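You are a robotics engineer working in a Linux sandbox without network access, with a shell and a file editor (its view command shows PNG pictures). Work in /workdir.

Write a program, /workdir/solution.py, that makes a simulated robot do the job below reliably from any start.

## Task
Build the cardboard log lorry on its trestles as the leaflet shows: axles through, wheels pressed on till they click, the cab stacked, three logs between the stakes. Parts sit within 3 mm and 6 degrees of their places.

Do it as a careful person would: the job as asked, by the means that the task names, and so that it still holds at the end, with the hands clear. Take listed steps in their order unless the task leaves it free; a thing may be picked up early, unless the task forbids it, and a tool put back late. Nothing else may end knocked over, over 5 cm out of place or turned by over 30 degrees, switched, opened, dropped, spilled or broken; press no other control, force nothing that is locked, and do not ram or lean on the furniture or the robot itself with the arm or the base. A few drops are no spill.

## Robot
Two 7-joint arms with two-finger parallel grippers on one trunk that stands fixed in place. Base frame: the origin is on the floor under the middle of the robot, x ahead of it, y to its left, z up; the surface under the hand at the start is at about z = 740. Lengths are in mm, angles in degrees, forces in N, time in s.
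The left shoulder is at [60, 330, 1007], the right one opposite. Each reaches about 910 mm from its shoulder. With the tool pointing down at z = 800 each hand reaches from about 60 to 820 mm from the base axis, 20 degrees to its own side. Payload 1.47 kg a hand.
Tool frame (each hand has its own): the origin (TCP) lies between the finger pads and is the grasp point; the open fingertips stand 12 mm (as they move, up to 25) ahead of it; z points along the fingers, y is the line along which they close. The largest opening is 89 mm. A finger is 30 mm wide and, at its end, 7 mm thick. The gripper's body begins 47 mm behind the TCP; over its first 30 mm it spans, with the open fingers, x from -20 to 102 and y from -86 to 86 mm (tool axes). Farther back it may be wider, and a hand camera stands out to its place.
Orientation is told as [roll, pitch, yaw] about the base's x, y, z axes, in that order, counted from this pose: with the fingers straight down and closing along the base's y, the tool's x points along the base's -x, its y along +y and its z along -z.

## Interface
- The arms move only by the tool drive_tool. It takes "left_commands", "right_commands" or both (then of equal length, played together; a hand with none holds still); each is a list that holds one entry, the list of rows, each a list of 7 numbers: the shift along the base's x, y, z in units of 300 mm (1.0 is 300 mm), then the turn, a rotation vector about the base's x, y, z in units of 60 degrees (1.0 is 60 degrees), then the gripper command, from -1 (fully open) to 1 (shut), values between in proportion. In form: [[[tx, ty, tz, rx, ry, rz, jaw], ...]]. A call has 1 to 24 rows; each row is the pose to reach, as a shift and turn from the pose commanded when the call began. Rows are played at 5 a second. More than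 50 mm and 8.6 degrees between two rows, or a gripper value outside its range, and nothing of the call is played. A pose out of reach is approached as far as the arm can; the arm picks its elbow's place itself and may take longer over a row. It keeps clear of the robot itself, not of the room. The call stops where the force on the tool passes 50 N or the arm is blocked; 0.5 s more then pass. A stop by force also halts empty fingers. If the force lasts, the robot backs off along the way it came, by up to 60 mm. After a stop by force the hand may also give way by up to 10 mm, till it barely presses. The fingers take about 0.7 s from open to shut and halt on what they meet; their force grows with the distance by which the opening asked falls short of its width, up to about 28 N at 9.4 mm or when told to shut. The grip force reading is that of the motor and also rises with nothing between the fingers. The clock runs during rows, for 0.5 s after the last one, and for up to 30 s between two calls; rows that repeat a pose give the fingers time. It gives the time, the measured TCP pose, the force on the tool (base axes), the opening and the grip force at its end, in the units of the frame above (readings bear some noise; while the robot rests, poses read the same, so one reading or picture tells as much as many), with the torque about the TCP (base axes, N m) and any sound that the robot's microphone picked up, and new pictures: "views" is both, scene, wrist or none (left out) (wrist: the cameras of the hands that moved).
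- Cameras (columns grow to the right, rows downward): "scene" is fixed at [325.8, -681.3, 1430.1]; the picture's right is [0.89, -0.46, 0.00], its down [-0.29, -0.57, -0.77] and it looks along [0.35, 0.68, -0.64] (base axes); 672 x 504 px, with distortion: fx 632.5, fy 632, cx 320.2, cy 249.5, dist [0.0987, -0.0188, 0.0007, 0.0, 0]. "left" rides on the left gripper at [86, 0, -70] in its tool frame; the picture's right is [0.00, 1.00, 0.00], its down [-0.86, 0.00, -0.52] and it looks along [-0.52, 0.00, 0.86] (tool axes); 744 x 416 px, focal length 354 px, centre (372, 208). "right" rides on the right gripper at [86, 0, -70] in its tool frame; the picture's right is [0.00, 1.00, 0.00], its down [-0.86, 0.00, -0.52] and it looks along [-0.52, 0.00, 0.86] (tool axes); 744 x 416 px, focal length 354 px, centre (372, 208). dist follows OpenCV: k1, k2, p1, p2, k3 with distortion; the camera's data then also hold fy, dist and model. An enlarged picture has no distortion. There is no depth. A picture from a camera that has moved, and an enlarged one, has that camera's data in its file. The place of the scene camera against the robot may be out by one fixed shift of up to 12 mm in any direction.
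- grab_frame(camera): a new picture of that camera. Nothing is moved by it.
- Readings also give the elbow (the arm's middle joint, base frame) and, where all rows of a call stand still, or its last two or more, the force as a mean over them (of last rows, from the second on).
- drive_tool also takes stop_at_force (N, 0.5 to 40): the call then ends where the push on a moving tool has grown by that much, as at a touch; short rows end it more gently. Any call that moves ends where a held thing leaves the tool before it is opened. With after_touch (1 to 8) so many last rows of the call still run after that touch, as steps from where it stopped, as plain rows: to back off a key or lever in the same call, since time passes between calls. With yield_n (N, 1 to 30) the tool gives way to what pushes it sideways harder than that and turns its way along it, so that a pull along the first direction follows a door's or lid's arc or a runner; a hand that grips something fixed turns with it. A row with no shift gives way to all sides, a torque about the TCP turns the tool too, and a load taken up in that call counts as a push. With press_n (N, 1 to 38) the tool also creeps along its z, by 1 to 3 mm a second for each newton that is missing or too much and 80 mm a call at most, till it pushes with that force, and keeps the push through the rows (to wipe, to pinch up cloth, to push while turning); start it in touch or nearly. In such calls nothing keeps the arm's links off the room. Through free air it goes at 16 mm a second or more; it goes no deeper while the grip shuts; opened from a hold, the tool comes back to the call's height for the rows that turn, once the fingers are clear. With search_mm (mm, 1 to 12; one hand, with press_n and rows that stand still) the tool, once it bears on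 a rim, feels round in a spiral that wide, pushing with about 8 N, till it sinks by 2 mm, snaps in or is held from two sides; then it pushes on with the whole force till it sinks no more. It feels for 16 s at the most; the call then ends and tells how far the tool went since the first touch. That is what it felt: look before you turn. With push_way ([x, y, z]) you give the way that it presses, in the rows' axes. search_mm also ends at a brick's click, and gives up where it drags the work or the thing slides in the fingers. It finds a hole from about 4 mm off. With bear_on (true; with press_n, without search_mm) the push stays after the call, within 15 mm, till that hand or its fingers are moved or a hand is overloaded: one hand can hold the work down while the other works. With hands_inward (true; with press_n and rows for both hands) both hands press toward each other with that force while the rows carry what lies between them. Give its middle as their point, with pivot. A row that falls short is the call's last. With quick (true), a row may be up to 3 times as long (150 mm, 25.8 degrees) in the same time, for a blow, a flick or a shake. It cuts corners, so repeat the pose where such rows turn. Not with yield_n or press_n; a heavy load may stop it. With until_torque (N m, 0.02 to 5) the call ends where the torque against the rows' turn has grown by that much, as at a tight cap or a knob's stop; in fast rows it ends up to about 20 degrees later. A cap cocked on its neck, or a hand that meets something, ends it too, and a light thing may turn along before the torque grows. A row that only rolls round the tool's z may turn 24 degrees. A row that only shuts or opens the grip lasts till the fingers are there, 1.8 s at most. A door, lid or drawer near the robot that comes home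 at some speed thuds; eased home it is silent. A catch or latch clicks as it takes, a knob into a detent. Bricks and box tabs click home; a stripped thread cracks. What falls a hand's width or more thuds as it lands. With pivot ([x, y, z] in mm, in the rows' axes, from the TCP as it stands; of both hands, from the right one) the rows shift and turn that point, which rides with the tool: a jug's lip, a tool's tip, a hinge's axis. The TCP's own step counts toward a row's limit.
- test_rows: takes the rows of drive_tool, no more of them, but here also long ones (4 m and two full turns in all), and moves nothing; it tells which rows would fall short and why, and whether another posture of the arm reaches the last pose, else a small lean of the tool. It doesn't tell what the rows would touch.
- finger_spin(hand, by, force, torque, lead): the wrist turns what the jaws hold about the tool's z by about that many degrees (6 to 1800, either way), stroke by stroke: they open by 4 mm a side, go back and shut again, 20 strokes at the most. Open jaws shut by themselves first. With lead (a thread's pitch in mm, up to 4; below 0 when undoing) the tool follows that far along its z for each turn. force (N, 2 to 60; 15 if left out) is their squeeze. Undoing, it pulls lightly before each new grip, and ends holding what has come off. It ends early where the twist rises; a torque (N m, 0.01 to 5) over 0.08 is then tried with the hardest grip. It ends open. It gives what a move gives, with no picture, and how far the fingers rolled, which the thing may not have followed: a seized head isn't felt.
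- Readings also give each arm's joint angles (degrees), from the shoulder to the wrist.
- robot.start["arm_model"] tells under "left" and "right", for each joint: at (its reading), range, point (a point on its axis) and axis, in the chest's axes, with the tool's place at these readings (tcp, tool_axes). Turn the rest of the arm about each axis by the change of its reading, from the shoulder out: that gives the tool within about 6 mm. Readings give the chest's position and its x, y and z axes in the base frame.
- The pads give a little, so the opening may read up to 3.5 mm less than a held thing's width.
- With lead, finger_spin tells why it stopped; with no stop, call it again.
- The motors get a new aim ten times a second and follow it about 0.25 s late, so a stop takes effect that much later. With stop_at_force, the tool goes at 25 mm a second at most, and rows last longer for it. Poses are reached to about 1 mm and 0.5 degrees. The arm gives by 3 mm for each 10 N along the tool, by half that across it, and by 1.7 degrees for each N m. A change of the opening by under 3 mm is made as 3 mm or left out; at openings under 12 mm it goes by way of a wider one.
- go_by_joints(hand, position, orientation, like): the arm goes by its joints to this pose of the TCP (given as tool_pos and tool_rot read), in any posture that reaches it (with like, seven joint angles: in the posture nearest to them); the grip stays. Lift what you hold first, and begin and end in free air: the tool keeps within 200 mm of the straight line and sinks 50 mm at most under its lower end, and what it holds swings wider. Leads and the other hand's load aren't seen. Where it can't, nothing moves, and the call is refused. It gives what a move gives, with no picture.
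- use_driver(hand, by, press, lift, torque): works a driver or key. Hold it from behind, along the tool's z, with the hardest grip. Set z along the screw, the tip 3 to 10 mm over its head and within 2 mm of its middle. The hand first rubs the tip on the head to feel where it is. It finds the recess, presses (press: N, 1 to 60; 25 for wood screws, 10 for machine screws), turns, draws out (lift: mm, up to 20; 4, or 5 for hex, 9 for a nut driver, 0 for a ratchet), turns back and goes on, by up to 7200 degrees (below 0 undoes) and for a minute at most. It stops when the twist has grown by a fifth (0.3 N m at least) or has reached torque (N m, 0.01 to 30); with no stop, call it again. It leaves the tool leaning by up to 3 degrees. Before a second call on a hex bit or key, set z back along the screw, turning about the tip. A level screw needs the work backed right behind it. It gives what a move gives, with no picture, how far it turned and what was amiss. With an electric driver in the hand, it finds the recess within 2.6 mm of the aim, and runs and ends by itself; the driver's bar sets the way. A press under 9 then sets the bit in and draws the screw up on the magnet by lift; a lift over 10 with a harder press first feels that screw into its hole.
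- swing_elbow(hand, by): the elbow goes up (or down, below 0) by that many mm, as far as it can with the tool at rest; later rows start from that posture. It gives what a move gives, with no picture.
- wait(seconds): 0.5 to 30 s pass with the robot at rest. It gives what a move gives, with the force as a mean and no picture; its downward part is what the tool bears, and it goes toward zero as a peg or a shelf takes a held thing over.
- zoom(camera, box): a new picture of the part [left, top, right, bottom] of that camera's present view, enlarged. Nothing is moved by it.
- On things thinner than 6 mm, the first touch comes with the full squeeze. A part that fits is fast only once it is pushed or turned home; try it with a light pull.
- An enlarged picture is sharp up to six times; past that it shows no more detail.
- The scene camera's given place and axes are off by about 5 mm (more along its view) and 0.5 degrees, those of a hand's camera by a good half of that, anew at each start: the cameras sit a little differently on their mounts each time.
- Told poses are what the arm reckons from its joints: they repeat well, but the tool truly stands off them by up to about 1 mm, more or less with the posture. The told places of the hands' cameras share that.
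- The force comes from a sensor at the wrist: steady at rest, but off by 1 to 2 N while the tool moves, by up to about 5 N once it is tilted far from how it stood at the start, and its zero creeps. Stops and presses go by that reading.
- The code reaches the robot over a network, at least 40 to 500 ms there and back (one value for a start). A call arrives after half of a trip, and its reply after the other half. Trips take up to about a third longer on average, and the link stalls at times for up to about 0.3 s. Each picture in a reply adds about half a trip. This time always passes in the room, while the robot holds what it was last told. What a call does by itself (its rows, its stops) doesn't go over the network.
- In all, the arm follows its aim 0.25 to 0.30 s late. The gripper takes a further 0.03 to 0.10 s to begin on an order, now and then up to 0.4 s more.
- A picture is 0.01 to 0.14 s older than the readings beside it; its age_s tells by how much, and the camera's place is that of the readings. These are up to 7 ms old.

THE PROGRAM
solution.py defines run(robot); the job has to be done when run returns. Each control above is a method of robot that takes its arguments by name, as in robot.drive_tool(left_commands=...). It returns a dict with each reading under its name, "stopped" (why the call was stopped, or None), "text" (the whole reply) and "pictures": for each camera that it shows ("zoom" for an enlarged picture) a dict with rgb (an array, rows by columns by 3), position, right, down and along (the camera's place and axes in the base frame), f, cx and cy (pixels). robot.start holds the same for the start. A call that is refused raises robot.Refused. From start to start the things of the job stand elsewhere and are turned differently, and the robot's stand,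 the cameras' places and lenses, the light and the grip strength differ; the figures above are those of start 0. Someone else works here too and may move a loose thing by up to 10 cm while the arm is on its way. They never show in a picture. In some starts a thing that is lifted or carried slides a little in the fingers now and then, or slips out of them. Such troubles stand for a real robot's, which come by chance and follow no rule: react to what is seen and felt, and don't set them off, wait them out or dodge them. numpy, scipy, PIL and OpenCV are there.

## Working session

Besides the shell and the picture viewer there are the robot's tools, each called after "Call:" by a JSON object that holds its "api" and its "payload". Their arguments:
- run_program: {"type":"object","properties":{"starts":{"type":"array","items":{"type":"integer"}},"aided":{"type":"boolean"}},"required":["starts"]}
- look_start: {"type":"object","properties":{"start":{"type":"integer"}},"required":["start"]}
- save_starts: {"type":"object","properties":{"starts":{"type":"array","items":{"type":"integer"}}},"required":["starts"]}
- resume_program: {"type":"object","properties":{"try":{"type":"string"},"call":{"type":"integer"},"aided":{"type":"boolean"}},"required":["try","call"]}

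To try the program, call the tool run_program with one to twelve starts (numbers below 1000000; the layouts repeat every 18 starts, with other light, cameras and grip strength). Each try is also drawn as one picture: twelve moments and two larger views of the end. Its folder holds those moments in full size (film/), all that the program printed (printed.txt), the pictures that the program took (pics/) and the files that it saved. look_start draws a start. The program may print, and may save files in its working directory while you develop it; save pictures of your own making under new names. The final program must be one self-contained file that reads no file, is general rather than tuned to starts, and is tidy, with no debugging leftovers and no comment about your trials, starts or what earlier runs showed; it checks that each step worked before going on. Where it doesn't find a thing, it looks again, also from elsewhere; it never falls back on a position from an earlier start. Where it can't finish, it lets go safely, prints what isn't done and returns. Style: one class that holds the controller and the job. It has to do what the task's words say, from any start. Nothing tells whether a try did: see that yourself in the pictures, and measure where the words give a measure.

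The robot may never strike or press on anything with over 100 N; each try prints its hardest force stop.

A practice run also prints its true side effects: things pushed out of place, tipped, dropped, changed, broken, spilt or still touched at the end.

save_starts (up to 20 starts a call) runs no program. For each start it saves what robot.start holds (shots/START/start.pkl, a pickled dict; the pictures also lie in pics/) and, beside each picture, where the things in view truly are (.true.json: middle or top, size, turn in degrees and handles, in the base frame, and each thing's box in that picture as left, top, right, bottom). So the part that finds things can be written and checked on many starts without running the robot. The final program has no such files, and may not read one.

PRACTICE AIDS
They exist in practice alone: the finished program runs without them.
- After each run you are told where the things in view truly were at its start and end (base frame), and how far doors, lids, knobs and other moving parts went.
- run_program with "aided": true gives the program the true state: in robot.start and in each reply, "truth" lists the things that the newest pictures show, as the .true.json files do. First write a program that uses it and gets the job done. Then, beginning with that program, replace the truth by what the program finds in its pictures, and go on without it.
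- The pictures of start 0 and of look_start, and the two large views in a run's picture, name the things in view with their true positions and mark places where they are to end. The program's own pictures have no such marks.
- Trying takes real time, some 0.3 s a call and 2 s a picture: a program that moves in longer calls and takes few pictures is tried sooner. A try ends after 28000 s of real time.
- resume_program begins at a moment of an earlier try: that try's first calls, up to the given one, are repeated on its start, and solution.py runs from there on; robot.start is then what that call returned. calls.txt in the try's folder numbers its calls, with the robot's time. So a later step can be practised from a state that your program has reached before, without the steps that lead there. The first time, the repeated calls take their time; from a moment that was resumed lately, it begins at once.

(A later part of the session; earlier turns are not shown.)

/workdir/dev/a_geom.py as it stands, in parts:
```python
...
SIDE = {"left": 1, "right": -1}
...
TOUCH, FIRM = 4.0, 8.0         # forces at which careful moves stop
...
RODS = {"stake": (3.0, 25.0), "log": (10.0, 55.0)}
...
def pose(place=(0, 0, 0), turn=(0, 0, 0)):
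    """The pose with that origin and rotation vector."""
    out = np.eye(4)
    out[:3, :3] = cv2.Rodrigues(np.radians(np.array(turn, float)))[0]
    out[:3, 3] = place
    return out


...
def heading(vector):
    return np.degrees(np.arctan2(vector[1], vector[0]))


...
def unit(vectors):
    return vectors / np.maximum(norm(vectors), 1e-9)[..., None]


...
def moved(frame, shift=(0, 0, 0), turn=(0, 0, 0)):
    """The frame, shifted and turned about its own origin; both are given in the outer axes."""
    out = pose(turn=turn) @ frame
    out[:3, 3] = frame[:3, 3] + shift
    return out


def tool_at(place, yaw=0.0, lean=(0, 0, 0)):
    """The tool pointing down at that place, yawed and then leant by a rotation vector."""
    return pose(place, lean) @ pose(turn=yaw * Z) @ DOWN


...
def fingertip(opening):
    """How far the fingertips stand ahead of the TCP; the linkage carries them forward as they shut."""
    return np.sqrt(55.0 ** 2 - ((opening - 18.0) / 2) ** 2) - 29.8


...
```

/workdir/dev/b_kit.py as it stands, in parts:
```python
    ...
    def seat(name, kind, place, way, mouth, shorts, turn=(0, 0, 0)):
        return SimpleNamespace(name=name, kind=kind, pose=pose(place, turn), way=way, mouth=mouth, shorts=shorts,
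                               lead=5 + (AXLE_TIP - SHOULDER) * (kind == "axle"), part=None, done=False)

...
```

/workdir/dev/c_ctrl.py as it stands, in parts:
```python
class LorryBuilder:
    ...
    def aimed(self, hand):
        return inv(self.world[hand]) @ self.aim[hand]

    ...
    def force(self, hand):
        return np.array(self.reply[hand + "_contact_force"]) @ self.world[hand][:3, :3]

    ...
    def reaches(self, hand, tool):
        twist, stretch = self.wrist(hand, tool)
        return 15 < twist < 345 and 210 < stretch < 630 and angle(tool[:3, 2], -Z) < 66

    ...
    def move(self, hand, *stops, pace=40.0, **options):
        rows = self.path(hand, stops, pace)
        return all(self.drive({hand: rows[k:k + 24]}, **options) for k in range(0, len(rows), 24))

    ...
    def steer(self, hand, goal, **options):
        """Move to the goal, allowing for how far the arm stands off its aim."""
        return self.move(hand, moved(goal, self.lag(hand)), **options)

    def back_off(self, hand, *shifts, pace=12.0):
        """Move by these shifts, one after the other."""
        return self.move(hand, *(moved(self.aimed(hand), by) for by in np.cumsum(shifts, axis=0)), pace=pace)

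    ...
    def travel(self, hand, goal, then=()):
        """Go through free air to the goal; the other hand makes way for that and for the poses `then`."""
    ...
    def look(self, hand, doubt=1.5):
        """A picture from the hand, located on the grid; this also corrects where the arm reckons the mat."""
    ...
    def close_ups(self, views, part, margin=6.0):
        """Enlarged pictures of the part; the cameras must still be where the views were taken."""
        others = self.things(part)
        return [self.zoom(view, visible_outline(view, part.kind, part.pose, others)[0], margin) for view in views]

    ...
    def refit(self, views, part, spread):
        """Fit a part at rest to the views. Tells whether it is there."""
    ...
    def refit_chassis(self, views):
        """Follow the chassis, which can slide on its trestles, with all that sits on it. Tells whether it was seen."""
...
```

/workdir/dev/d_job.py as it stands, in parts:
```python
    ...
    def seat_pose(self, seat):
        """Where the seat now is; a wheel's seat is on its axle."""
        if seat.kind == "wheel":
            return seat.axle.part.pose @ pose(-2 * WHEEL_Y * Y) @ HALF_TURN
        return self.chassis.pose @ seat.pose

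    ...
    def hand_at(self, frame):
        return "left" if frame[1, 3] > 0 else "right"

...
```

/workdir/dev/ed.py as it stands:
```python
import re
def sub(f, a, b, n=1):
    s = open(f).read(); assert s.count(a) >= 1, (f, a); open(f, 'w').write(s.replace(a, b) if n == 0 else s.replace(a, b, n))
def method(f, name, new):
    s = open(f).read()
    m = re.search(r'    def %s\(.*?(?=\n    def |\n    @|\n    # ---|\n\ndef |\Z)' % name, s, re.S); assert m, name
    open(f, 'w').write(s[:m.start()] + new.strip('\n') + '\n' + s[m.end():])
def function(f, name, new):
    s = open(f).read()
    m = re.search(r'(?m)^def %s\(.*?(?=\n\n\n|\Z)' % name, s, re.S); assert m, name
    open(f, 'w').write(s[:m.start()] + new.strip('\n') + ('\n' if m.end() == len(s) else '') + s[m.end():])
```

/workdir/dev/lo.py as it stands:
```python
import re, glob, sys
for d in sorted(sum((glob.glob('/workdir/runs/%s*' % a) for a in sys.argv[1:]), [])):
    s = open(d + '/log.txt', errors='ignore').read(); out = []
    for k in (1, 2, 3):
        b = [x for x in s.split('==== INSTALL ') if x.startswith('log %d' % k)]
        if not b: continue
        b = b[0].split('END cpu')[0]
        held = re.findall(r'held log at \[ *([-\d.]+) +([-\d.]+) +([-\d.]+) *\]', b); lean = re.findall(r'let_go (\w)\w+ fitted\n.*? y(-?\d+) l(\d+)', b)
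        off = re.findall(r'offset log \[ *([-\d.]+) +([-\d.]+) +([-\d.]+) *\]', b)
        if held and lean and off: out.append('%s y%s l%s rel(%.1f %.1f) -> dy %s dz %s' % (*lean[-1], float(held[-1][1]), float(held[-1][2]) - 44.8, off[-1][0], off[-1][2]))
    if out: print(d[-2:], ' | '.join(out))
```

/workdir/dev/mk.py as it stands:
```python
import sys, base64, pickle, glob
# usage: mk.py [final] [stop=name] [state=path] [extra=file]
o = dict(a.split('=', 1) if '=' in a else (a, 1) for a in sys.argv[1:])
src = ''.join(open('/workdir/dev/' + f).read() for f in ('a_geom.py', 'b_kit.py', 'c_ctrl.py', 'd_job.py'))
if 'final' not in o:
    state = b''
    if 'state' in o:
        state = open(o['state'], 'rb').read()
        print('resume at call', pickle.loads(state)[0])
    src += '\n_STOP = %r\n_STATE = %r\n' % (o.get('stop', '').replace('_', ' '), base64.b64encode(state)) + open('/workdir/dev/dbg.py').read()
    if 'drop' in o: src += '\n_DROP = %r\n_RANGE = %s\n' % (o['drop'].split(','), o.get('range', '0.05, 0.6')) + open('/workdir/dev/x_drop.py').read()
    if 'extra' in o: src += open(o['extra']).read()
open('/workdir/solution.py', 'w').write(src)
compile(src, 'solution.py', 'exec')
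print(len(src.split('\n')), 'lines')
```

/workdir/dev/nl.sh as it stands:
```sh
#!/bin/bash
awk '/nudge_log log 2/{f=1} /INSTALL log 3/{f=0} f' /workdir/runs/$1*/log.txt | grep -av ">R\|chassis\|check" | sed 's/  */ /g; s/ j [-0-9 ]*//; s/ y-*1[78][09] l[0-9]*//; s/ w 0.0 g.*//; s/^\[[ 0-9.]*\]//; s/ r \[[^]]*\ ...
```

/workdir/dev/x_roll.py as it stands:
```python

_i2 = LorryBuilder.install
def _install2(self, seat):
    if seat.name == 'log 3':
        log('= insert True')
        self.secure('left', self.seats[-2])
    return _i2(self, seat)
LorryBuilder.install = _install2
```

```bash
cd /workdir/dev; cat dbg.py | head -150; python lo.py 039
```

```text
# ---- development hooks
import time as _time, pickle as _pickle, base64 as _b64, traceback as _tb, functools as _ft
np.set_printoptions(precision=2, suppress=True, linewidth=250)
_S = SimpleNamespace(n=0, quiet=0, calls=0, t=0, depth=0, b=None, cpu=_time.process_time(), draw=True)
_LOG = open('log.txt', 'w', buffering=1)
def log(*a):
    print(f'[{_S.calls:4d} {_S.t:6.1f}]' + '  ' * _S.depth, *a, file=_LOG)
def _draw(views, kind, part, guess, name):
    ims = []
    for v in views:
        im = v.rgb.clip(0, 255).astype(np.uint8)
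        for T, col in ((guess, (255, 0, 255)), (part, (0, 255, 0))):
            for u in visible_outline(v, kind, T)[1]:
                cv2.circle(im, (int(round(u[0])), int(round(u[1]))), 1 if col[0] == 0 and kind != 'mat' else 0, col, -1)
        ims.append(cv2.resize(im, (744, 416)))
    if ims: cv2.imwrite(name, np.hstack(ims)[..., ::-1], [cv2.IMWRITE_JPEG_QUALITY, 80])
_fit = fit
def fit(views, kind, guess, spread, axes=None, *a, **k):
    out = _fit(views, kind, guess, spread, axes, *a, **k)
    if _S.quiet: return out
    if kind == 'mat':
        return out
    _S.n += 1
    d = np.eye(3) if axes is None else axes[:3, :3].T
    log(f'fit#{_S.n} {kind} at', out[0][:3, 3], 'd', d @ (out[0] - guess)[:3, 3], 'r', d @ turn_of(out[0] @ inv(guess)), 'q %.2f n %d' % out[1:])
    if _S.draw: _draw(views, kind, out[0], guess, f'f{_S.n:03d}_{kind}.jpg')
    return out
_fit_held = fit_held
def fit_held(views, kind, expected, tool, others, squash):
    _S.quiet += 1
    t = _time.process_time()
    out = _fit_held(views, kind, expected, tool, others, squash)
    _S.quiet -= 1
    _S.n += 1
    d = tool[:3, :3].T
    log(f'fit#{_S.n} held {kind} at', out[0][:3, 3], 'd', d @ (out[0] - expected)[:3, 3], 'r', d @ turn_of(out[0] @ inv(expected)), 'q %.2f n %d' % out[1:], '%.1fs' % (_time.process_time() - t))
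    _draw(views, kind, out[0], expected, f'f{_S.n:03d}_{kind}.jpg')
    vs = [SimpleNamespace(rgb=v.rgb.clip(0, 255).astype(np.uint8), pose=v.pose, f=v.f, range=v.range, centre=v.centre, blockers=v.blockers) for v in views]
    _pickle.dump((vs, kind, expected, tool, others, squash, out), open(f'held{_S.n:03d}.pkl', 'wb'))
    return out
_find = find
def find(views, kind, *a, **k):
    _S.quiet += 1
    t = _time.process_time()
    out = _find(views, kind, *a, **k)
    _S.quiet -= 1
    log('find', kind, '%.1fs' % (_time.process_time() - t), [(f[:3, 3].round(1).tolist(), round(float(heading(f[:3, 0])), 1), round(float(angle(f[:3, 2], Z)), 1)) for f in out])
    return out
_locate = locate
def locate(view, doubt):
    before = view.pose
    ok = _locate(view, doubt)
    d = view.pose @ inv(before)
    if not ok or norm((view.pose - before)[:3, 3]) > 1.5: log('locate', view.hand, ok, (view.pose - before)[:3, 3], turn_of(d))
    return ok
class _Proxy:
    def __init__(self, robot):
        self._r = robot
    def __getattr__(self, name):
        f = getattr(self._r, name)
        if name in ('start', 'Refused'): return f
        def call(*a, **k):
            _S.calls += 1
            try:
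                r = f(*a, **k)
            except self._r.Refused as e:
                log('REFUSED', name, str(e)[:200]); raise
            if name == 'go_by_joints': log('gbj', r['stopped'], r[k['hand'] + '_joint angles'], r[k['hand'] + '_tool_pos'])
            _S.t = r.get('t', _S.t)
            return r
        return call
_drive = LorryBuilder.drive
def _dr(self, paths, **o):
    ok = _drive(self, paths, **o)
    r = self.reply
    extra = [l for l in r['text'].split('\n') if not l.startswith(('t:', 'left', 'right', 'chest', 'truth'))]
    for h, p in paths.items():
        T = self.tool(h); y, l = yaw_and_lean(T)
        log(f'>{h[0].upper()}{len(p)}', T[:3, 3], 'y%.0f l%.0f' % (y, norm(l)), 'err', (T - p[-1])[:3, 3], 'F', self.force(h), 'w %.1f g %.1f' % (self.opening(h), r[h + '_grasp_force']),
            'j %.0f %.0f %.0f %.0f' % tuple(r[h + '_joint angles'][k] for k in (0, 1, 2, 6)), o.get('stop_at_force', ''), r['stopped'] or '', ' '.join(extra)[:200])
    return ok
LorryBuilder.drive = _dr
def _short(a):
    if isinstance(a, np.ndarray): return str(a[:3, 3].round(1) if a.shape == (4, 4) else a.round(2))
    if isinstance(a, SimpleNamespace):
        if hasattr(a, 'name'): return a.name
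        if hasattr(a, 'kind'): return a.kind + _short(a.pose)
        if hasattr(a, 'cost'): return 'plan(%.1f)' % a.cost if not np.isfinite(a.cost) else 'plan(%s %.1f w%.0f room %.1f pick y%.0f l%.0f put y%.0f l%.0f)' % (a.hand, a.cost, a.width, a.room, yaw_and_lean(a.pick)[0], norm(yaw_and_lean(a.pick)[1]), yaw_and_lean(a.put)[0], norm(yaw_and_lean(a.put)[1]))
        return 'ns'
    if isinstance(a, tuple): return '(' + ', '.join(map(_short, a)) + ')'
    if isinstance(a, list): return 'list%d' % len(a)
    if isinstance(a, float): return '%.2f' % a
    return str(a)
def _trace(name):
    f = getattr(LorryBuilder, name, None)
    if f is None: return
    @_ft.wraps(f)
    def g(self, *a, **k):
        log(name, *map(_short, a))
        _S.depth += 1
        t = _time.process_time()
        try:
            out = f(self, *a, **k)
        finally:
            _S.depth -= 1
        if out is not None or _time.process_time() - t > 3: log('=', name, _short(out), 'cpu %.1f' % (_time.process_time() - t))
        return out
    setattr(LorryBuilder, name, g)
for _n in ('survey search park pick let_go lose lay_down set_aside insert slide_in brace push_axle press_wheel check '
           'plan_aside give_up vantage measure forget inspect put_back sits_firm look_round take_off nudge_log').split():
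    _trace(_n)
_offset = offset
def offset(kind, part, goal):
    out = _offset(kind, part, goal)
    log('offset', kind, goal[:3, :3].T @ (part - goal)[:3, 3], '%.2f mm %.1f deg' % out)
    return out
_install = LorryBuilder.install
_survey = LorryBuilder.survey
LorryBuilder.survey = lambda self: _survey(self) if self.chassis is None else None
def _inst(self, seat):
    if seat.part is not None: return
    state = {k: v for k, v in self.__dict__.items() if k not in ('robot', 'reply')}
    _pickle.dump((_S.calls, state), open('state_%s.pkl' % seat.name.replace(' ', '_'), 'wb'))
    log('==== INSTALL', seat.name)
    if seat.name == _STOP: raise RuntimeError('stop')
    return _install(self, seat)
LorryBuilder.install = _inst
def snap(b, name, pt=None, mm=300):
    p = b.robot.grab_frame(camera='scene')['pictures']['scene']
    v = b.view_of(p, balance_of(p), inv(b.world['left']) @ b.told_camera(p))
    u, z = project(v, np.array([25, 0, 50.]) if pt is None else np.array(pt, float)); h = np.array([1, .75]) * max(56, mm / 2 * v.f / z)
    u = np.clip(u, h, [672, 504] - h)
    r = b.robot.zoom(camera='scene', box=[float(a) for a in (*(u - h), *(u + h))])
    cv2.imwrite(name + '.jpg', r['pictures']['zoom']['rgb'][..., ::-1])
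def run(robot):
    b = _S.b = LorryBuilder(_Proxy(robot))
    if _STATE:
        _S.calls, state = _pickle.loads(_b64.b64decode(_STATE))
        b.__dict__.update(state)
        b.reply = b.robot.wait(seconds=0.5)
    try:
        b.build()
    except Exception:
        log(_tb.format_exc())
        print(_tb.format_exc()[-600:])
    log('END cpu %.0f' % (_time.process_time() - _S.cpu))
    for s in b.seats:
        if s.part: log(s.name, s.part.pose[:3, 3])
52 l y-0 l0 rel(-11.0 10.8) -> dy -0.23 dz 0.13 | l y180 l40 rel(9.8 15.8) -> dy -2.15 dz 0.35 | l y180 l0 rel(-1.3 27.5) -> dy -1.72 dz 0.35
54 l y180 l0 rel(-10.3 10.8) -> dy 0.42 dz 0.29 | l y-180 l30 rel(9.6 18.5) -> dy -1.39 dz 0.27 | l y180 l0 rel(-1.2 27.5) -> dy -1.04 dz 0.18
59 l y180 l20 rel(-10.7 10.5) -> dy 0.26 dz 0.17 | l y-180 l40 rel(9.6 19.0) -> dy -0.25 dz 0.51 | l y180 l20 rel(-0.3 33.2) -> dy -0.22 dz -0.91
61 l y179 l0 rel(-10.9 10.3) -> dy -0.01 dz 0.24 | l y179 l30 rel(10.1 19.2) -> dy -1.8 dz 0.3 | l y179 l0 rel(-0.4 32.2) -> dy -1.02 dz 0.51
62 l y179 l0 rel(-10.5 10.4) -> dy -0.09 dz 0.26 | l y180 l40 rel(10.1 16.0) -> dy -2.23 dz 0.21 | l y180 l0 rel(-1.1 27.7) -> dy -1.77 dz 0.6
63 l y-180 l0 rel(-10.7 10.3) -> dy -0.14 dz 0.28 | l y-180 l40 rel(9.9 16.4) -> dy -1.81 dz 0.54 | l y180 l0 rel(-0.7 28.0) -> dy -1.12 dz 0.17
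64 l y179 l0 rel(-10.4 10.3) -> dy -0.7 dz 0.2 | l y180 l30 rel(10.3 18.7) -> dy -0.29 dz 0.31 | l y179 l0 rel(0.1 27.4) -> dy -0.83 dz -0.
65 l y179 l1 rel(-11.2 11.0) -> dy -0.38 dz 0.21 | l y179 l40 rel(9.9 16.3) -> dy -2.55 dz 0.1 | l y179 l0 rel(-0.5 27.9) -> dy -1.91 dz 0.2
66 l y180 l10 rel(-9.9 10.8) -> dy -0.88 dz 0.26 | l y180 l40 rel(11.1 16.1) -> dy -1.91 dz 0.45 | l y180 l10 rel(0.0 28.5) -> dy -1.45 dz 0.3
67 l y-180 l1 rel(-9.8 10.4) -> dy -0.38 dz 0.22 | l y-180 l40 rel(10.7 16.4) -> dy -0.63 dz -1.16 | l y-180 l0 rel(0.1 27.7) -> dy -1.8 dz 0.33
68 l y-180 l10 rel(-10.7 10.6) -> dy -0.99 dz 0.29 | l y180 l30 rel(10.3 19.7) -> dy -2.11 dz 0.2 | l y180 l10 rel(-0.3 29.1) -> dy -1.55 dz 0.43
69 l y-180 l10 rel(-10.5 10.2) -> dy -1.46 dz 0.34 | l y-180 l40 rel(10.7 16.2) -> dy -2.73 dz -0.02 | l y-180 l0 rel(-0.6 27.6) -> dy -2.01 dz 0.22
```

```bash
cd /workdir/runs; grep -la "roll_log" */log.txt; for d in $(grep -la "roll_log" */log.txt); do echo == $d; awk '/roll_log/{f=1} /= roll_log/{print; f=0} f' $d | grep -av ">R" | sed 's/  */ /g; s/ j [-0-9 ]*//; s/ w 0.0 g.*//; s/^\[[ 0-9.]*\]//' | cut -c1-120 | tail -12; grep -a "offset log" $d | tail -4| cut -c1-100; done
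```

```text
030_start59/log.txt
031_start59/log.txt
032_start59/log.txt
033_start59/log.txt
== 030_start59/log.txt
 roll_log left log 1
 >L3 [ 61.96 -9.15 121.94] y180 l6 err [-1.28 3.49 -2.48] F [-0.3 0.2 0.2]
 >L1 [ 61.16 -10.05 122.84] y180 l6 err [-2.08 2.59 -1.58] F [-0.3 -0.4 0. ]
 park right
 park left
 >L14 [-90.19 310.19 200.19] y80 l0 err [-0.19 0.19 0.19] F [ 0. -0.5 0.1]
 >L14 [ 54.35 5.94 127.14] y174 l0 err [-8.88 18.59 2.72] F [-0.2 0.1 -0.3]
 = roll_log False cpu 0.4
 roll_log left log 2
 = roll_log False cpu 0.0
 roll_log left log 3
 = roll_log False cpu 0.0
[ 394  647.1]   offset log [-1.25 -0.25  0.22] 1.29 mm 0.1 deg
[ 427  707.1]   offset log [-0.47 -0.41  0.46] 0.78 mm 0.2 deg
[ 453  741.0]   offset log [-0.96  0.31 -0.34] 1.06 mm 0.1 deg
== 031_start59/log.txt
 >L1 [ 59.14 9.59 125.25] y180 l1 err [-2.97 0.69 0.62] F [-0.4 0.4 -0.6]
 park right
 park left
 >L14 [-90.3 309.18 200.14] y80 l0 err [-0.3 -0.82 0.14] F [-0.4 0.3 -0.2]
 >L14 [ 60.33 14.19 126.86] y178 l0 err [-1.78 5.29 2.23] F [-0.1 0.1 0.5]
 = roll_log False cpu 0.3
 roll_log left log 2
 = roll_log False cpu 0.0
 roll_log left log 2
 = roll_log False cpu 0.0
 roll_log left log 3
 = roll_log False cpu 0.0
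[ 442  712.2]   offset log [-1.11  1.08  0.27] 1.57 mm 0.1 deg
[ 450  728.1]   offset log [0.8  0.95 0.04] 1.25 mm 0.3 deg
[ 453  728.1]   offset log [-0.54  0.73  0.04] 0.91 mm 0.4 deg
[ 480  770.5]   offset log [-0.14  0.7  -0.58] 0.92 mm 0.3 deg
== 032_start59/log.txt
 = roll_log True cpu 0.0
 roll_log left log 2
 = roll_log False cpu 0.0
 roll_log left log 2
 >L1 [ 67.45 9.52 126.85] y180 l20 err [-0.53 0.78 -0.34] F [-0. 0.1 0.1]
 >L7 [68.07 8.44 97.05] y180 l20 err [-0.44 0.48 0.53] F [-0.1 -0.1 0.1]
 >L3 [68.47 8.84 93.75] y180 l20 err [0.05 0.57 2.09] F [0.1 0.1 2.7]
 >L4 [68.37 10.84 93.35] y180 l20 err [-0.06 0.04 1.69] F [ 0.4 -0.2 2.6]
 >L4 [ 68.05 11.42 130.55] y180 l20 err [-0.39 0.62 -0.11] F [-0.1 -0. -0. ]
 = roll_log True cpu 0.0
 roll_log left log 3
 = roll_log False cpu 0.0
[ 459  728.2]   offset log [ 0.23  1.15 -0.82] 1.43 mm 1.4 deg
[ 462  728.2]   offset log [-1.27  0.85 -0.82] 1.73 mm 1.6 deg
[ 470  742.0]   offset log [-1.22  1.31 -0.81] 1.96 mm 1.6 deg
[ 540  886.1]   offset log [ 0.04  1.11 -0.13] 1.11 mm 0.3 deg
== 033_start59/log.txt
 roll_log left log 2
 >L1 [ 67.04 9.66 128.59] y-180 l20 err [0.28 0.72 0.32] F [-0.1 -0.1 0.2]
 >L7 [66.14 8.7 97.09] y-180 l20 err [-0.35 0.47 0.13] F [-0.1 -0.1 0.3]
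 >L2 [67.14 8.7 93.59] y-180 l20 err [0.03 0.23 0.45] F [-0. 0.1 0. ]
 >L1 [67.14 8.5 92.29] y-180 l20 err [ 0.41 -0.22 0.07] F [ 0.1 -0.1 0.4]
 >L1 [66.74 9.5 92.09] y-180 l20 err [0.39 0.34 0.08] F [ 0. -0. 0.4]
 >L1 [66.24 9.2 91.99] y-180 l20 err [-0.14 0.59 0.6 ] F [ 1.1 -0.1 2.4]
 >L7 [65.93 14.3 92.2 ] y-180 l20 err [-0.43 -0.54 0.8 ] F [0.7 0.1 2.9]
 >L4 [ 65.93 14.96 130.5 ] y-180 l20 err [-0.43 0.12 0.11] F [-0.1 -0. 0.1]
 = roll_log True cpu 0.1
 roll_log left log 3
 = roll_log False cpu 0.0
[ 451  720.6]   offset log [0.62 1.86 0.32] 1.98 mm 0.4 deg
[ 454  720.6]   offset log [-1.62  1.93  0.28] 2.54 mm 0.5 deg
[ 465  738.9]   offset log [-2.16  1.65  0.2 ] 2.72 mm 0.7 deg
[ 492  780.7]   offset log [-0.07  0.18 -0.64] 0.67 mm 0.1 deg
```

```bash
cd /workdir/dev; ./nl.sh 040; echo; ./nl.sh 041; grep -n -A14 "^def fingertip\|^def finger_boxes" a_geom.py
```

```text
 nudge_log log 2
 fit#2 log at [62.99 7.18 54.72] d [-0.23 -1.6 0.08] q 0.84 n 59
 >L1 [ 63.22 6.25 125.66] err [ 0.03 -0.15 -0.09] F [-0.4 1.3 0. ]
 >L9 [63.44 7.01 93.16] err [0.27 0.46 0.32] F [-0.3 0.9 0.5]
 >L2 [63.04 6.12 86.56] err [0.12 0.19 1.63] F [-0.8 0.9 2.5]
 >L7 [63.36 12.22 86.07] err [0.4 0.28 1.13] F [-0.8 1. 2.5]
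 >L4 [ 62.44 11.36 125.27] err [-0.52 0.42 0.33] F [-0.2 1.1 -0.1]
 fit#4 log at [63.26 10.85 54.86] d [0. 2.1 0.21] q 0.97 n 87
 fit#6 log at [63.23 10.94 54.79] d [-0.04 0.09 -0.07] q 0.91 n 82
 offset log [1.18 0.06 0.14] 1.19 mm 0.1 deg

 nudge_log log 2
 fit#2 log at [63.3 7.15 54.85] d [ 0.36 -2.17 0.01] q 0.90 n 55
 >L12 [ 63.14 7.27 125.53] err [ 0.19 0.9 -0.43] F [-0.91 2. 0.5 ]
 >L9 [62.73 5.15 92.53] err [-0.03 -0.33 -0.87] F [-0.71 1.9 0.5 ]
 >L2 [63.04 6.84 86.43] err [0.06 0.15 0.1 ] F [-1.01 2.2 0.8 ]
 >L7 [62.81 13.04 86.22] err [-0.14 -0.22 -0.1 ] F [-0.91 1.8 0.6 ]
 >L4 [ 62.62 12.27 125.82] err [-0.34 0. -0.5 ] F [-0.81 1.9 0.7 ]
 fit#4 log at [62.71 7.35 54.81] d [-0.16 -1.79 -0.03] q 0.82 n 41
 >L1 [ 62.41 6.59 125.99] err [-0.46 0.02 0.02] F [-0.81 1.8 0.6 ]
 >L9 [63.06 6.69 92.38] err [-0.28 0.14 -0.56] F [-0.91 2.1 0.6 ]
 >L2 [63.25 6.49 86.28] err [0.1 0.06 0.26] F [-0.61 2. 0.6 ]
 >L8 [62.93 13.59 86.38] err [-0.21 -0.04 0.36] F [-0.5 1.6 1.3]
 >L4 [ 62.69 13.2 125.08] err [-0.45 0.56 -0.94] F [-0.71 1.9 0.5 ]
 fit#6 log at [62.43 7.66 54.63] d [-0.26 0.27 -0.17] q 0.88 n 42
 offset log [-2.52 0.42 -0.2 ] 2.56 mm 0.2 deg
126:def fingertip(opening):
127-    """How far the fingertips stand ahead of the TCP; the linkage carries them forward as they shut."""
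128-    return np.sqrt(55.0 ** 2 - ((opening - 18.0) / 2) ** 2) - 29.8
129-
130-
131-def lattice(*axes):
132-    return np.stack(np.meshgrid(*axes, indexing="ij"), axis=-1).reshape(-1, len(axes))
133-
134-
135-# ---------------------------------------------------------------------------------------------- solids
136-# A box is (pose, low corner, high corner).
137-
138-def box(frame, low, high):
139-    return frame, np.minimum(low, high).astype(float), np.maximum(low, high).astype(float)
140-
--
160:def finger_boxes(tool, opening, margin=0.0):
161-    tip, gap = fingertip(opening), opening / 2
162-    return [box(tool, (-half - margin, s * (gap + inner - margin / 2), z0),
163-                (half + margin, s * (gap + outer + margin), z1 + margin))
164-            for s in (-1, 1)
165-            for inner, outer, z0, z1, half in ((0, 7.5, tip - 12, tip, 15), (0, 13, tip - 40, tip - 12, 15),
166-                                               (2, 30, tip - 70, tip - 40, 17))]
167-
168-
169-def hand_boxes(tool, opening, margin=0.0):
170-    """The fingers, the gripper's body, its camera, the box on its far side, and the wrist."""
171-    return finger_boxes(tool, opening, margin) + [
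172-        box(tool, (-22, -86, -77), (22, 86, -47)), box(tool, (22, -50, -95), (102, 50, -47)),
173-        box(tool, (-72, -30, -145), (0, 30, -95)), box(tool, (-46, -60, -300), (46, 60, -77))]
174-
```

```bash
cd /workdir/dev; cat > e33.py <<'EOF'
from ed import *
method('d_job.py', 'nudge_log', '''
    def nudge_log(self, seat):
        """While a log lies too near the deck's middle, feel for its flank with the shut fingers and push it outward."""
        part, side, hand = seat.part, np.sign(seat.pose[1, 3]), self.hand_at(seat.pose)
        for _ in range(3):
            views = [self.look(each) for each in SIDE]
            self.refit_chassis(views)
            goal, out = self.seat_pose(seat), side * self.chassis.pose[:3, 1]
            part.pose = moved(goal, -out)
            seen = self.refit(self.close_ups(views, part), part, (2, 2, 0.15, 1, 0.2, 1))
            short = (goal - part.pose)[:3, 3] @ out
            flank = goal[:3, 3] + RODS["log"][0] * unit(Z - out) - (short + 1) * out
            tool = tool_at(flank, heading(-self.chassis.pose[:3, 0]), 35 * np.cross(Z, out))
            tool = tool @ pose((0, 7 * side, -fingertip(0)))
            if not seen or short < 1.1 or not self.reaches(hand, tool):
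                return
            self.gap[hand] = 0
            if not self.travel(hand, moved(tool, 40 * Z), [tool]):
                return
            if self.steer(hand, moved(tool, 7 * Z), pace=4, stop_at_force=TOUCH):
                rest = self.force(hand)
                for step in (6.5, 0.8, 0.8, 0.8, 0.8, 0.8):
                    going = self.move(hand, moved(self.aimed(hand), -step * Z), pace=4, stop_at_force=TOUCH)
                    if not going or (self.force(hand) - rest)[2] > 1:
                        break
                self.move(hand, moved(self.aimed(hand), (short + 1.5) * out), pace=1, stop_at_force=TOUCH)
            self.back_off(hand, 5 * Z - out, 35 * Z)
''')
EOF
python e33.py; python mk.py state=../runs/039_start69/state_log_3.pkl extra=x_roll.py
```

```text
resume at call 411
1933 lines
```

Call:
{"api": "resume_program", "payload": {"try": "039_start69", "call": 411}}

```text
start 69: the program ran to its end; ended at 653 s after 48 calls; force stops 0; side effects: none; picture: runs/043_start69/film.png
truly, at the start (base frame, mm): wheel axle middle [659.0, 247.0, 770.0], turned -90.0 degrees; wheel axle middle [734.0, 247.0, 770.0], turned -90.0 degrees; bonnet middle [707.0, -223.0, 759.0], turned 142.0 degrees; window block middle [482.0, -27.0, 756.0], turned -14.0 degrees; cab roof middle [569.0, -225.0, 760.0], turned -90.0 degrees; stake middle [587.0, -80.0, 773.0], turned -90.0 degrees; stake middle [587.0, -124.0, 773.0], turned -90.0 degrees; stake middle [543.0, -80.0, 773.0], turned -90.0 degrees; stake middle [543.0, -124.0, 773.0], turned -90.0 degrees; log middle [567.0, 345.0, 761.0], turned -90.0 degrees; log middle [567.0, 280.0, 761.0], turned -90.0 degrees; log middle [567.0, 215.0, 761.0], turned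 -90.0 degrees; wheel middle [659.0, -114.0, 770.0], turned 71.0 degrees; wheel middle [734.0, -114.0, 770.0], turned 71.0 degrees; lorry chassis middle [664.0, 45.0, 803.0], turned -90.0 degrees; lorry board middle [639.0, 45.0, 763.0], turned -90.0 degrees
truly, at the end (base frame, mm): wheel axle middle [726.0, 45.0, 771.0], turned 0.0 degrees; wheel axle middle [602.0, 44.0, 771.0], turned -180.0 degrees; bonnet middle [600.0, 44.0, 804.0], turned -90.0 degrees; window block middle [612.0, 45.0, 825.0], turned -90.0 degrees; cab roof middle [612.0, 44.0, 839.0], turned -90.0 degrees; stake middle [668.0, 69.0, 807.0], turned -74.0 degrees; stake middle [668.0, 19.0, 807.0], turned -59.0 degrees; stake middle [736.0, 69.0, 807.0], turned -120.0 degrees; stake middle [736.0, 20.0, 807.0], turned -84.0 degrees; log middle [702.0, 45.0, 818.0], turned -90.0 degrees; log middle [702.0, 56.0, 803.0], turned -90.0 degrees; log middle [702.0, 33.0, 802.0], turned -90.0 degrees; wheel middle [726.0, 5.0, 771.0], turned -180.0 degrees; lorry chassis middle [664.0, 45.0, 803.0], turned -90.0 degrees; lorry board middle [639.0, 45.0, 763.0], turned -90.0 degrees
The lorry is built.
```

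```bash
cd /workdir/dev; ./nl.sh 043
```

```text
 nudge_log log 2
 fit#2 log at [63.29 7.15 54.85] d [ 0.36 -2.17 0.02] q 0.95 n 58
 >L12 [ 62.83 7.27 125.72] err [-0.1 -0.1 -0.23] F [-0.31 2.2 0.7 ]
 >L9 [63.22 6.85 92.63] err [ 0.17 -0.63 -0.56] F [-0.91 1.9 0.5 ]
 >L2 [63.33 6.94 86.63] err [ 0.29 -0.53 -0.06] F [-0.71 1.8 0.7 ]
 >L1 [63.24 7.04 85.53] err [ 0.19 -0.43 -0.36] F [-0.61 1.7 0.9 ]
 >L1 [63.24 7.04 84.83] err [ 0.19 -0.43 -0.26] F [-0.71 1.6 0.9 ]
 >L1 [63.34 7.14 84.73] err [ 0.29 -0.33 0.44] F [-0.71 1.9 2.5 ]
 >L5 [63.32 11.24 84.32] err [ 0.29 -0.91 0.03] F [-0.41 1.5 1.6 ]
 >L4 [ 62.53 10.77 123.72] err [-0.51 -0.38 -0.57] F [-0.81 2.1 -0. ]
 fit#4 log at [62.69 10.82 54.84] d [-0.17 1.68 -0. ] q 0.91 n 43
 fit#6 log at [62.83 10.55 55.03] d [ 0.14 -0.27 0.2 ] q 0.96 n 47
 offset log [0.41 0.02 0.2 ] 0.46 mm 0.2 deg
```

```bash
cd /workdir/dev; for s in 62 52 66; do python mk.py state=../runs/039_start$s/state_log_3.pkl extra=x_roll.py; done; python mk.py state=../runs/039_start68/state_log_3.pkl extra=x_roll.py
```

```text
resume at call 436
1933 lines
resume at call 409
1933 lines
resume at call 415
1933 lines
resume at call 416
1933 lines
```

Call:
{"api": "resume_program", "payload": {"try": "039_start68", "call": 416}}

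```text
start 68: the program ran to its end; ended at 687 s after 53 calls; force stops 0; side effects: none; picture: runs/044_start68/film.png
truly, at the start (base frame, mm): wheel axle middle [659.0, 247.0, 770.0], turned -92.0 degrees; wheel axle middle [734.0, 247.0, 770.0], turned -92.0 degrees; bonnet middle [776.0, -224.0, 759.0], turned 99.0 degrees; window block middle [535.0, -297.0, 758.0], turned -114.0 degrees; cab roof middle [569.0, -225.0, 760.0], turned -90.0 degrees; stake middle [587.0, -80.0, 773.0], turned -90.0 degrees; stake middle [587.0, -124.0, 773.0], turned -90.0 degrees; stake middle [543.0, -80.0, 773.0], turned -90.0 degrees; stake middle [543.0, -124.0, 773.0], turned -90.0 degrees; log middle [567.0, 345.0, 761.0], turned -90.0 degrees; log middle [567.0, 280.0, 761.0], turned -90.0 degrees; log middle [567.0, 215.0, 761.0], turned -90.0 degrees; wheel middle [659.0, -114.0, 770.0], turned 124.0 degrees; wheel middle [734.0, -114.0, 770.0], turned 124.0 degrees; lorry chassis middle [664.0, 45.0, 803.0], turned -90.0 degrees; lorry board middle [639.0, 45.0, 763.0], turned -90.0 degrees
truly, at the end (base frame, mm): wheel axle middle [725.0, 44.0, 771.0], turned 0.0 degrees; wheel axle middle [601.0, 45.0, 771.0], turned 180.0 degrees; bonnet middle [600.0, 45.0, 804.0], turned -91.0 degrees; window block middle [611.0, 45.0, 825.0], turned -90.0 degrees; cab roof middle [611.0, 45.0, 839.0], turned -90.0 degrees; stake middle [668.0, 69.0, 807.0], turned -79.0 degrees; stake middle [667.0, 20.0, 807.0], turned -60.0 degrees; stake middle [735.0, 69.0, 807.0], turned -116.0 degrees; stake middle [736.0, 20.0, 807.0], turned -80.0 degrees; log middle [702.0, 44.0, 819.0], turned -90.0 degrees; log middle [701.0, 56.0, 802.0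], turned -90.0 degrees; log middle [702.0, 33.0, 802.0], turned -90.0 degrees; wheel middle [601.0, 5.0, 771.0], turned 180.0 degrees; wheel middle [725.0, 5.0, 771.0], turned 0.0 degrees; lorry chassis middle [663.0, 45.0, 803.0], turned -90.0 degrees; lorry board middle [639.0, 45.0, 763.0], turned -90.0 degrees
The lorry is built.
```

```bash
cd /workdir/dev; ./nl.sh 044;  python mk.py state=../runs/039_start65/state_log_3.pkl extra=x_roll.py
```

```text
 nudge_log log 2
 fit#2 log at [62.28 7.63 54.92] d [-0.3 -1.16 0.26] q 0.91 n 77
 >L1 [ 62.8 8.5 126.42] err [0.22 0.64 0.65] F [0.2 0.2 0.3]
 >L9 [62.22 7.45 92.52] err [-0.14 0.24 0.4 ] F [0. 0.2 0.3]
 >L2 [62.4 7.55 86.52] err [0.04 0.34 0.9 ] F [0.2 0.2 0.2]
 >L1 [62.6 7.74 85.52] err [0.24 0.54 0.7 ] F [-0.2 0.2 0.3]
 >L1 [62.8 7.84 85.22] err [0.44 0.64 1.2 ] F [0.6 0.1 2. ]
 >L4 [62.39 10.84 84.52] err [ 0.02 -0.03 0.49] F [-0.29 0.7 2.9 ]
 >L4 [ 61.39 10.39 123.62] err [-0.98 0.52 -0.41] F [0. 0.1 0.3]
 fit#4 log at [62.08 10.69 54.84] d [-0.43 1.91 0.19] q 0.94 n 78
 fit#6 log at [62.08 10.68 54.88] d [ 0.01 -0. 0.05] q 0.93 n 77
 offset log [0.91 0.43 0.24] 1.03 mm 0.1 deg
resume at call 413
1933 lines
```

Call:
{"api": "resume_program", "payload": {"try": "039_start65", "call": 413}}

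```text
start 65: the program ran to its end; ended at 705 s after 51 calls; force stops 0; side effects: none; picture: runs/045_start65/film.png
truly, at the start (base frame, mm): wheel axle middle [559.0, 197.0, 770.0], turned -93.0 degrees; wheel axle middle [634.0, 197.0, 770.0], turned -93.0 degrees; bonnet middle [637.0, -238.0, 759.0], turned -52.0 degrees; window block middle [539.0, -275.0, 758.0], turned -90.0 degrees; cab roof middle [469.0, -275.0, 760.0], turned -90.0 degrees; stake middle [487.0, -130.0, 773.0], turned -90.0 degrees; stake middle [487.0, -174.0, 773.0], turned -90.0 degrees; stake middle [443.0, -130.0, 773.0], turned -90.0 degrees; stake middle [443.0, -174.0, 773.0], turned -90.0 degrees; log middle [467.0, 295.0, 761.0], turned -90.0 degrees; log middle [467.0, 230.0, 761.0], turned -90.0 degrees; log middle [467.0, 165.0, 761.0], turned -90.0 degrees; wheel middle [559.0, -164.0, 770.0], turned 134.0 degrees; wheel middle [634.0, -164.0, 770.0], turned 134.0 degrees; lorry chassis middle [564.0, -5.0, 803.0], turned -90.0 degrees; lorry board middle [539.0, -5.0, 763.0], turned -90.0 degrees
truly, at the end (base frame, mm): wheel axle middle [626.0, -6.0, 771.0], turned 0.0 degrees; wheel axle middle [502.0, -5.0, 771.0], turned 0.0 degrees; bonnet middle [500.0, -5.0, 804.0], turned -91.0 degrees; window block middle [512.0, -5.0, 825.0], turned -90.0 degrees; cab roof middle [512.0, -5.0, 839.0], turned -90.0 degrees; stake middle [568.0, 20.0, 807.0], turned -81.0 degrees; stake middle [568.0, -30.0, 807.0], turned -75.0 degrees; stake middle [636.0, 19.0, 807.0], turned -92.0 degrees; stake middle [636.0, -31.0, 807.0], turned -82.0 degrees; log middle [603.0, -6.0, 819.0], turned -90.0 degrees; log middle [603.0, 6.0, 802.0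], turned -90.0 degrees; log middle [603.0, -17.0, 802.0], turned -90.0 degrees; wheel middle [502.0, -45.0, 771.0], turned 180.0 degrees; wheel middle [626.0, -46.0, 771.0], turned 180.0 degrees; lorry chassis middle [564.0, -5.0, 803.0], turned -90.0 degrees; lorry board middle [539.0, -5.0, 763.0], turned -90.0 degrees
The lorry is built.
```

```bash
cd /workdir/dev; ./nl.sh 045
```

```text
 nudge_log log 2
 fit#2 log at [62.99 7.18 54.72] d [-0.23 -1.6 0.09] q 0.86 n 60
 >L1 [ 63.33 7.65 125.66] err [ 0.13 0.26 -0.09] F [-0.3 1.2 -0.1]
 >L9 [63.54 7.41 93.36] err [0.47 0.27 0.53] F [-0.3 1.1 0.4]
 >L2 [63.35 7.22 87.36] err [0.27 0.08 1.03] F [-0.5 0.7 0.4]
 >L1 [63.35 7.22 86.36] err [0.27 0.08 0.83] F [0. 0.8 1.4]
 >L1 [63.35 7.32 86.36] err [0.27 0.18 1.63] F [-0.5 1. 2.7]
 >L5 [63.46 11.72 86.07] err [0.36 0.48 1.33] F [-0.8 1.4 2.1]
 >L4 [ 63.24 10.35 125.46] err [0.14 0.11 0.73] F [-0.4 1.2 0. ]
 fit#4 log at [63.11 10.99 54.79] d [-0.11 2.22 0.14] q 0.92 n 83
 fit#6 log at [63.13 10.97 54.77] d [ 0.03 -0.01 -0. ] q 0.91 n 82
 offset log [1.21 0.1 0.13] 1.22 mm 0.1 deg
```

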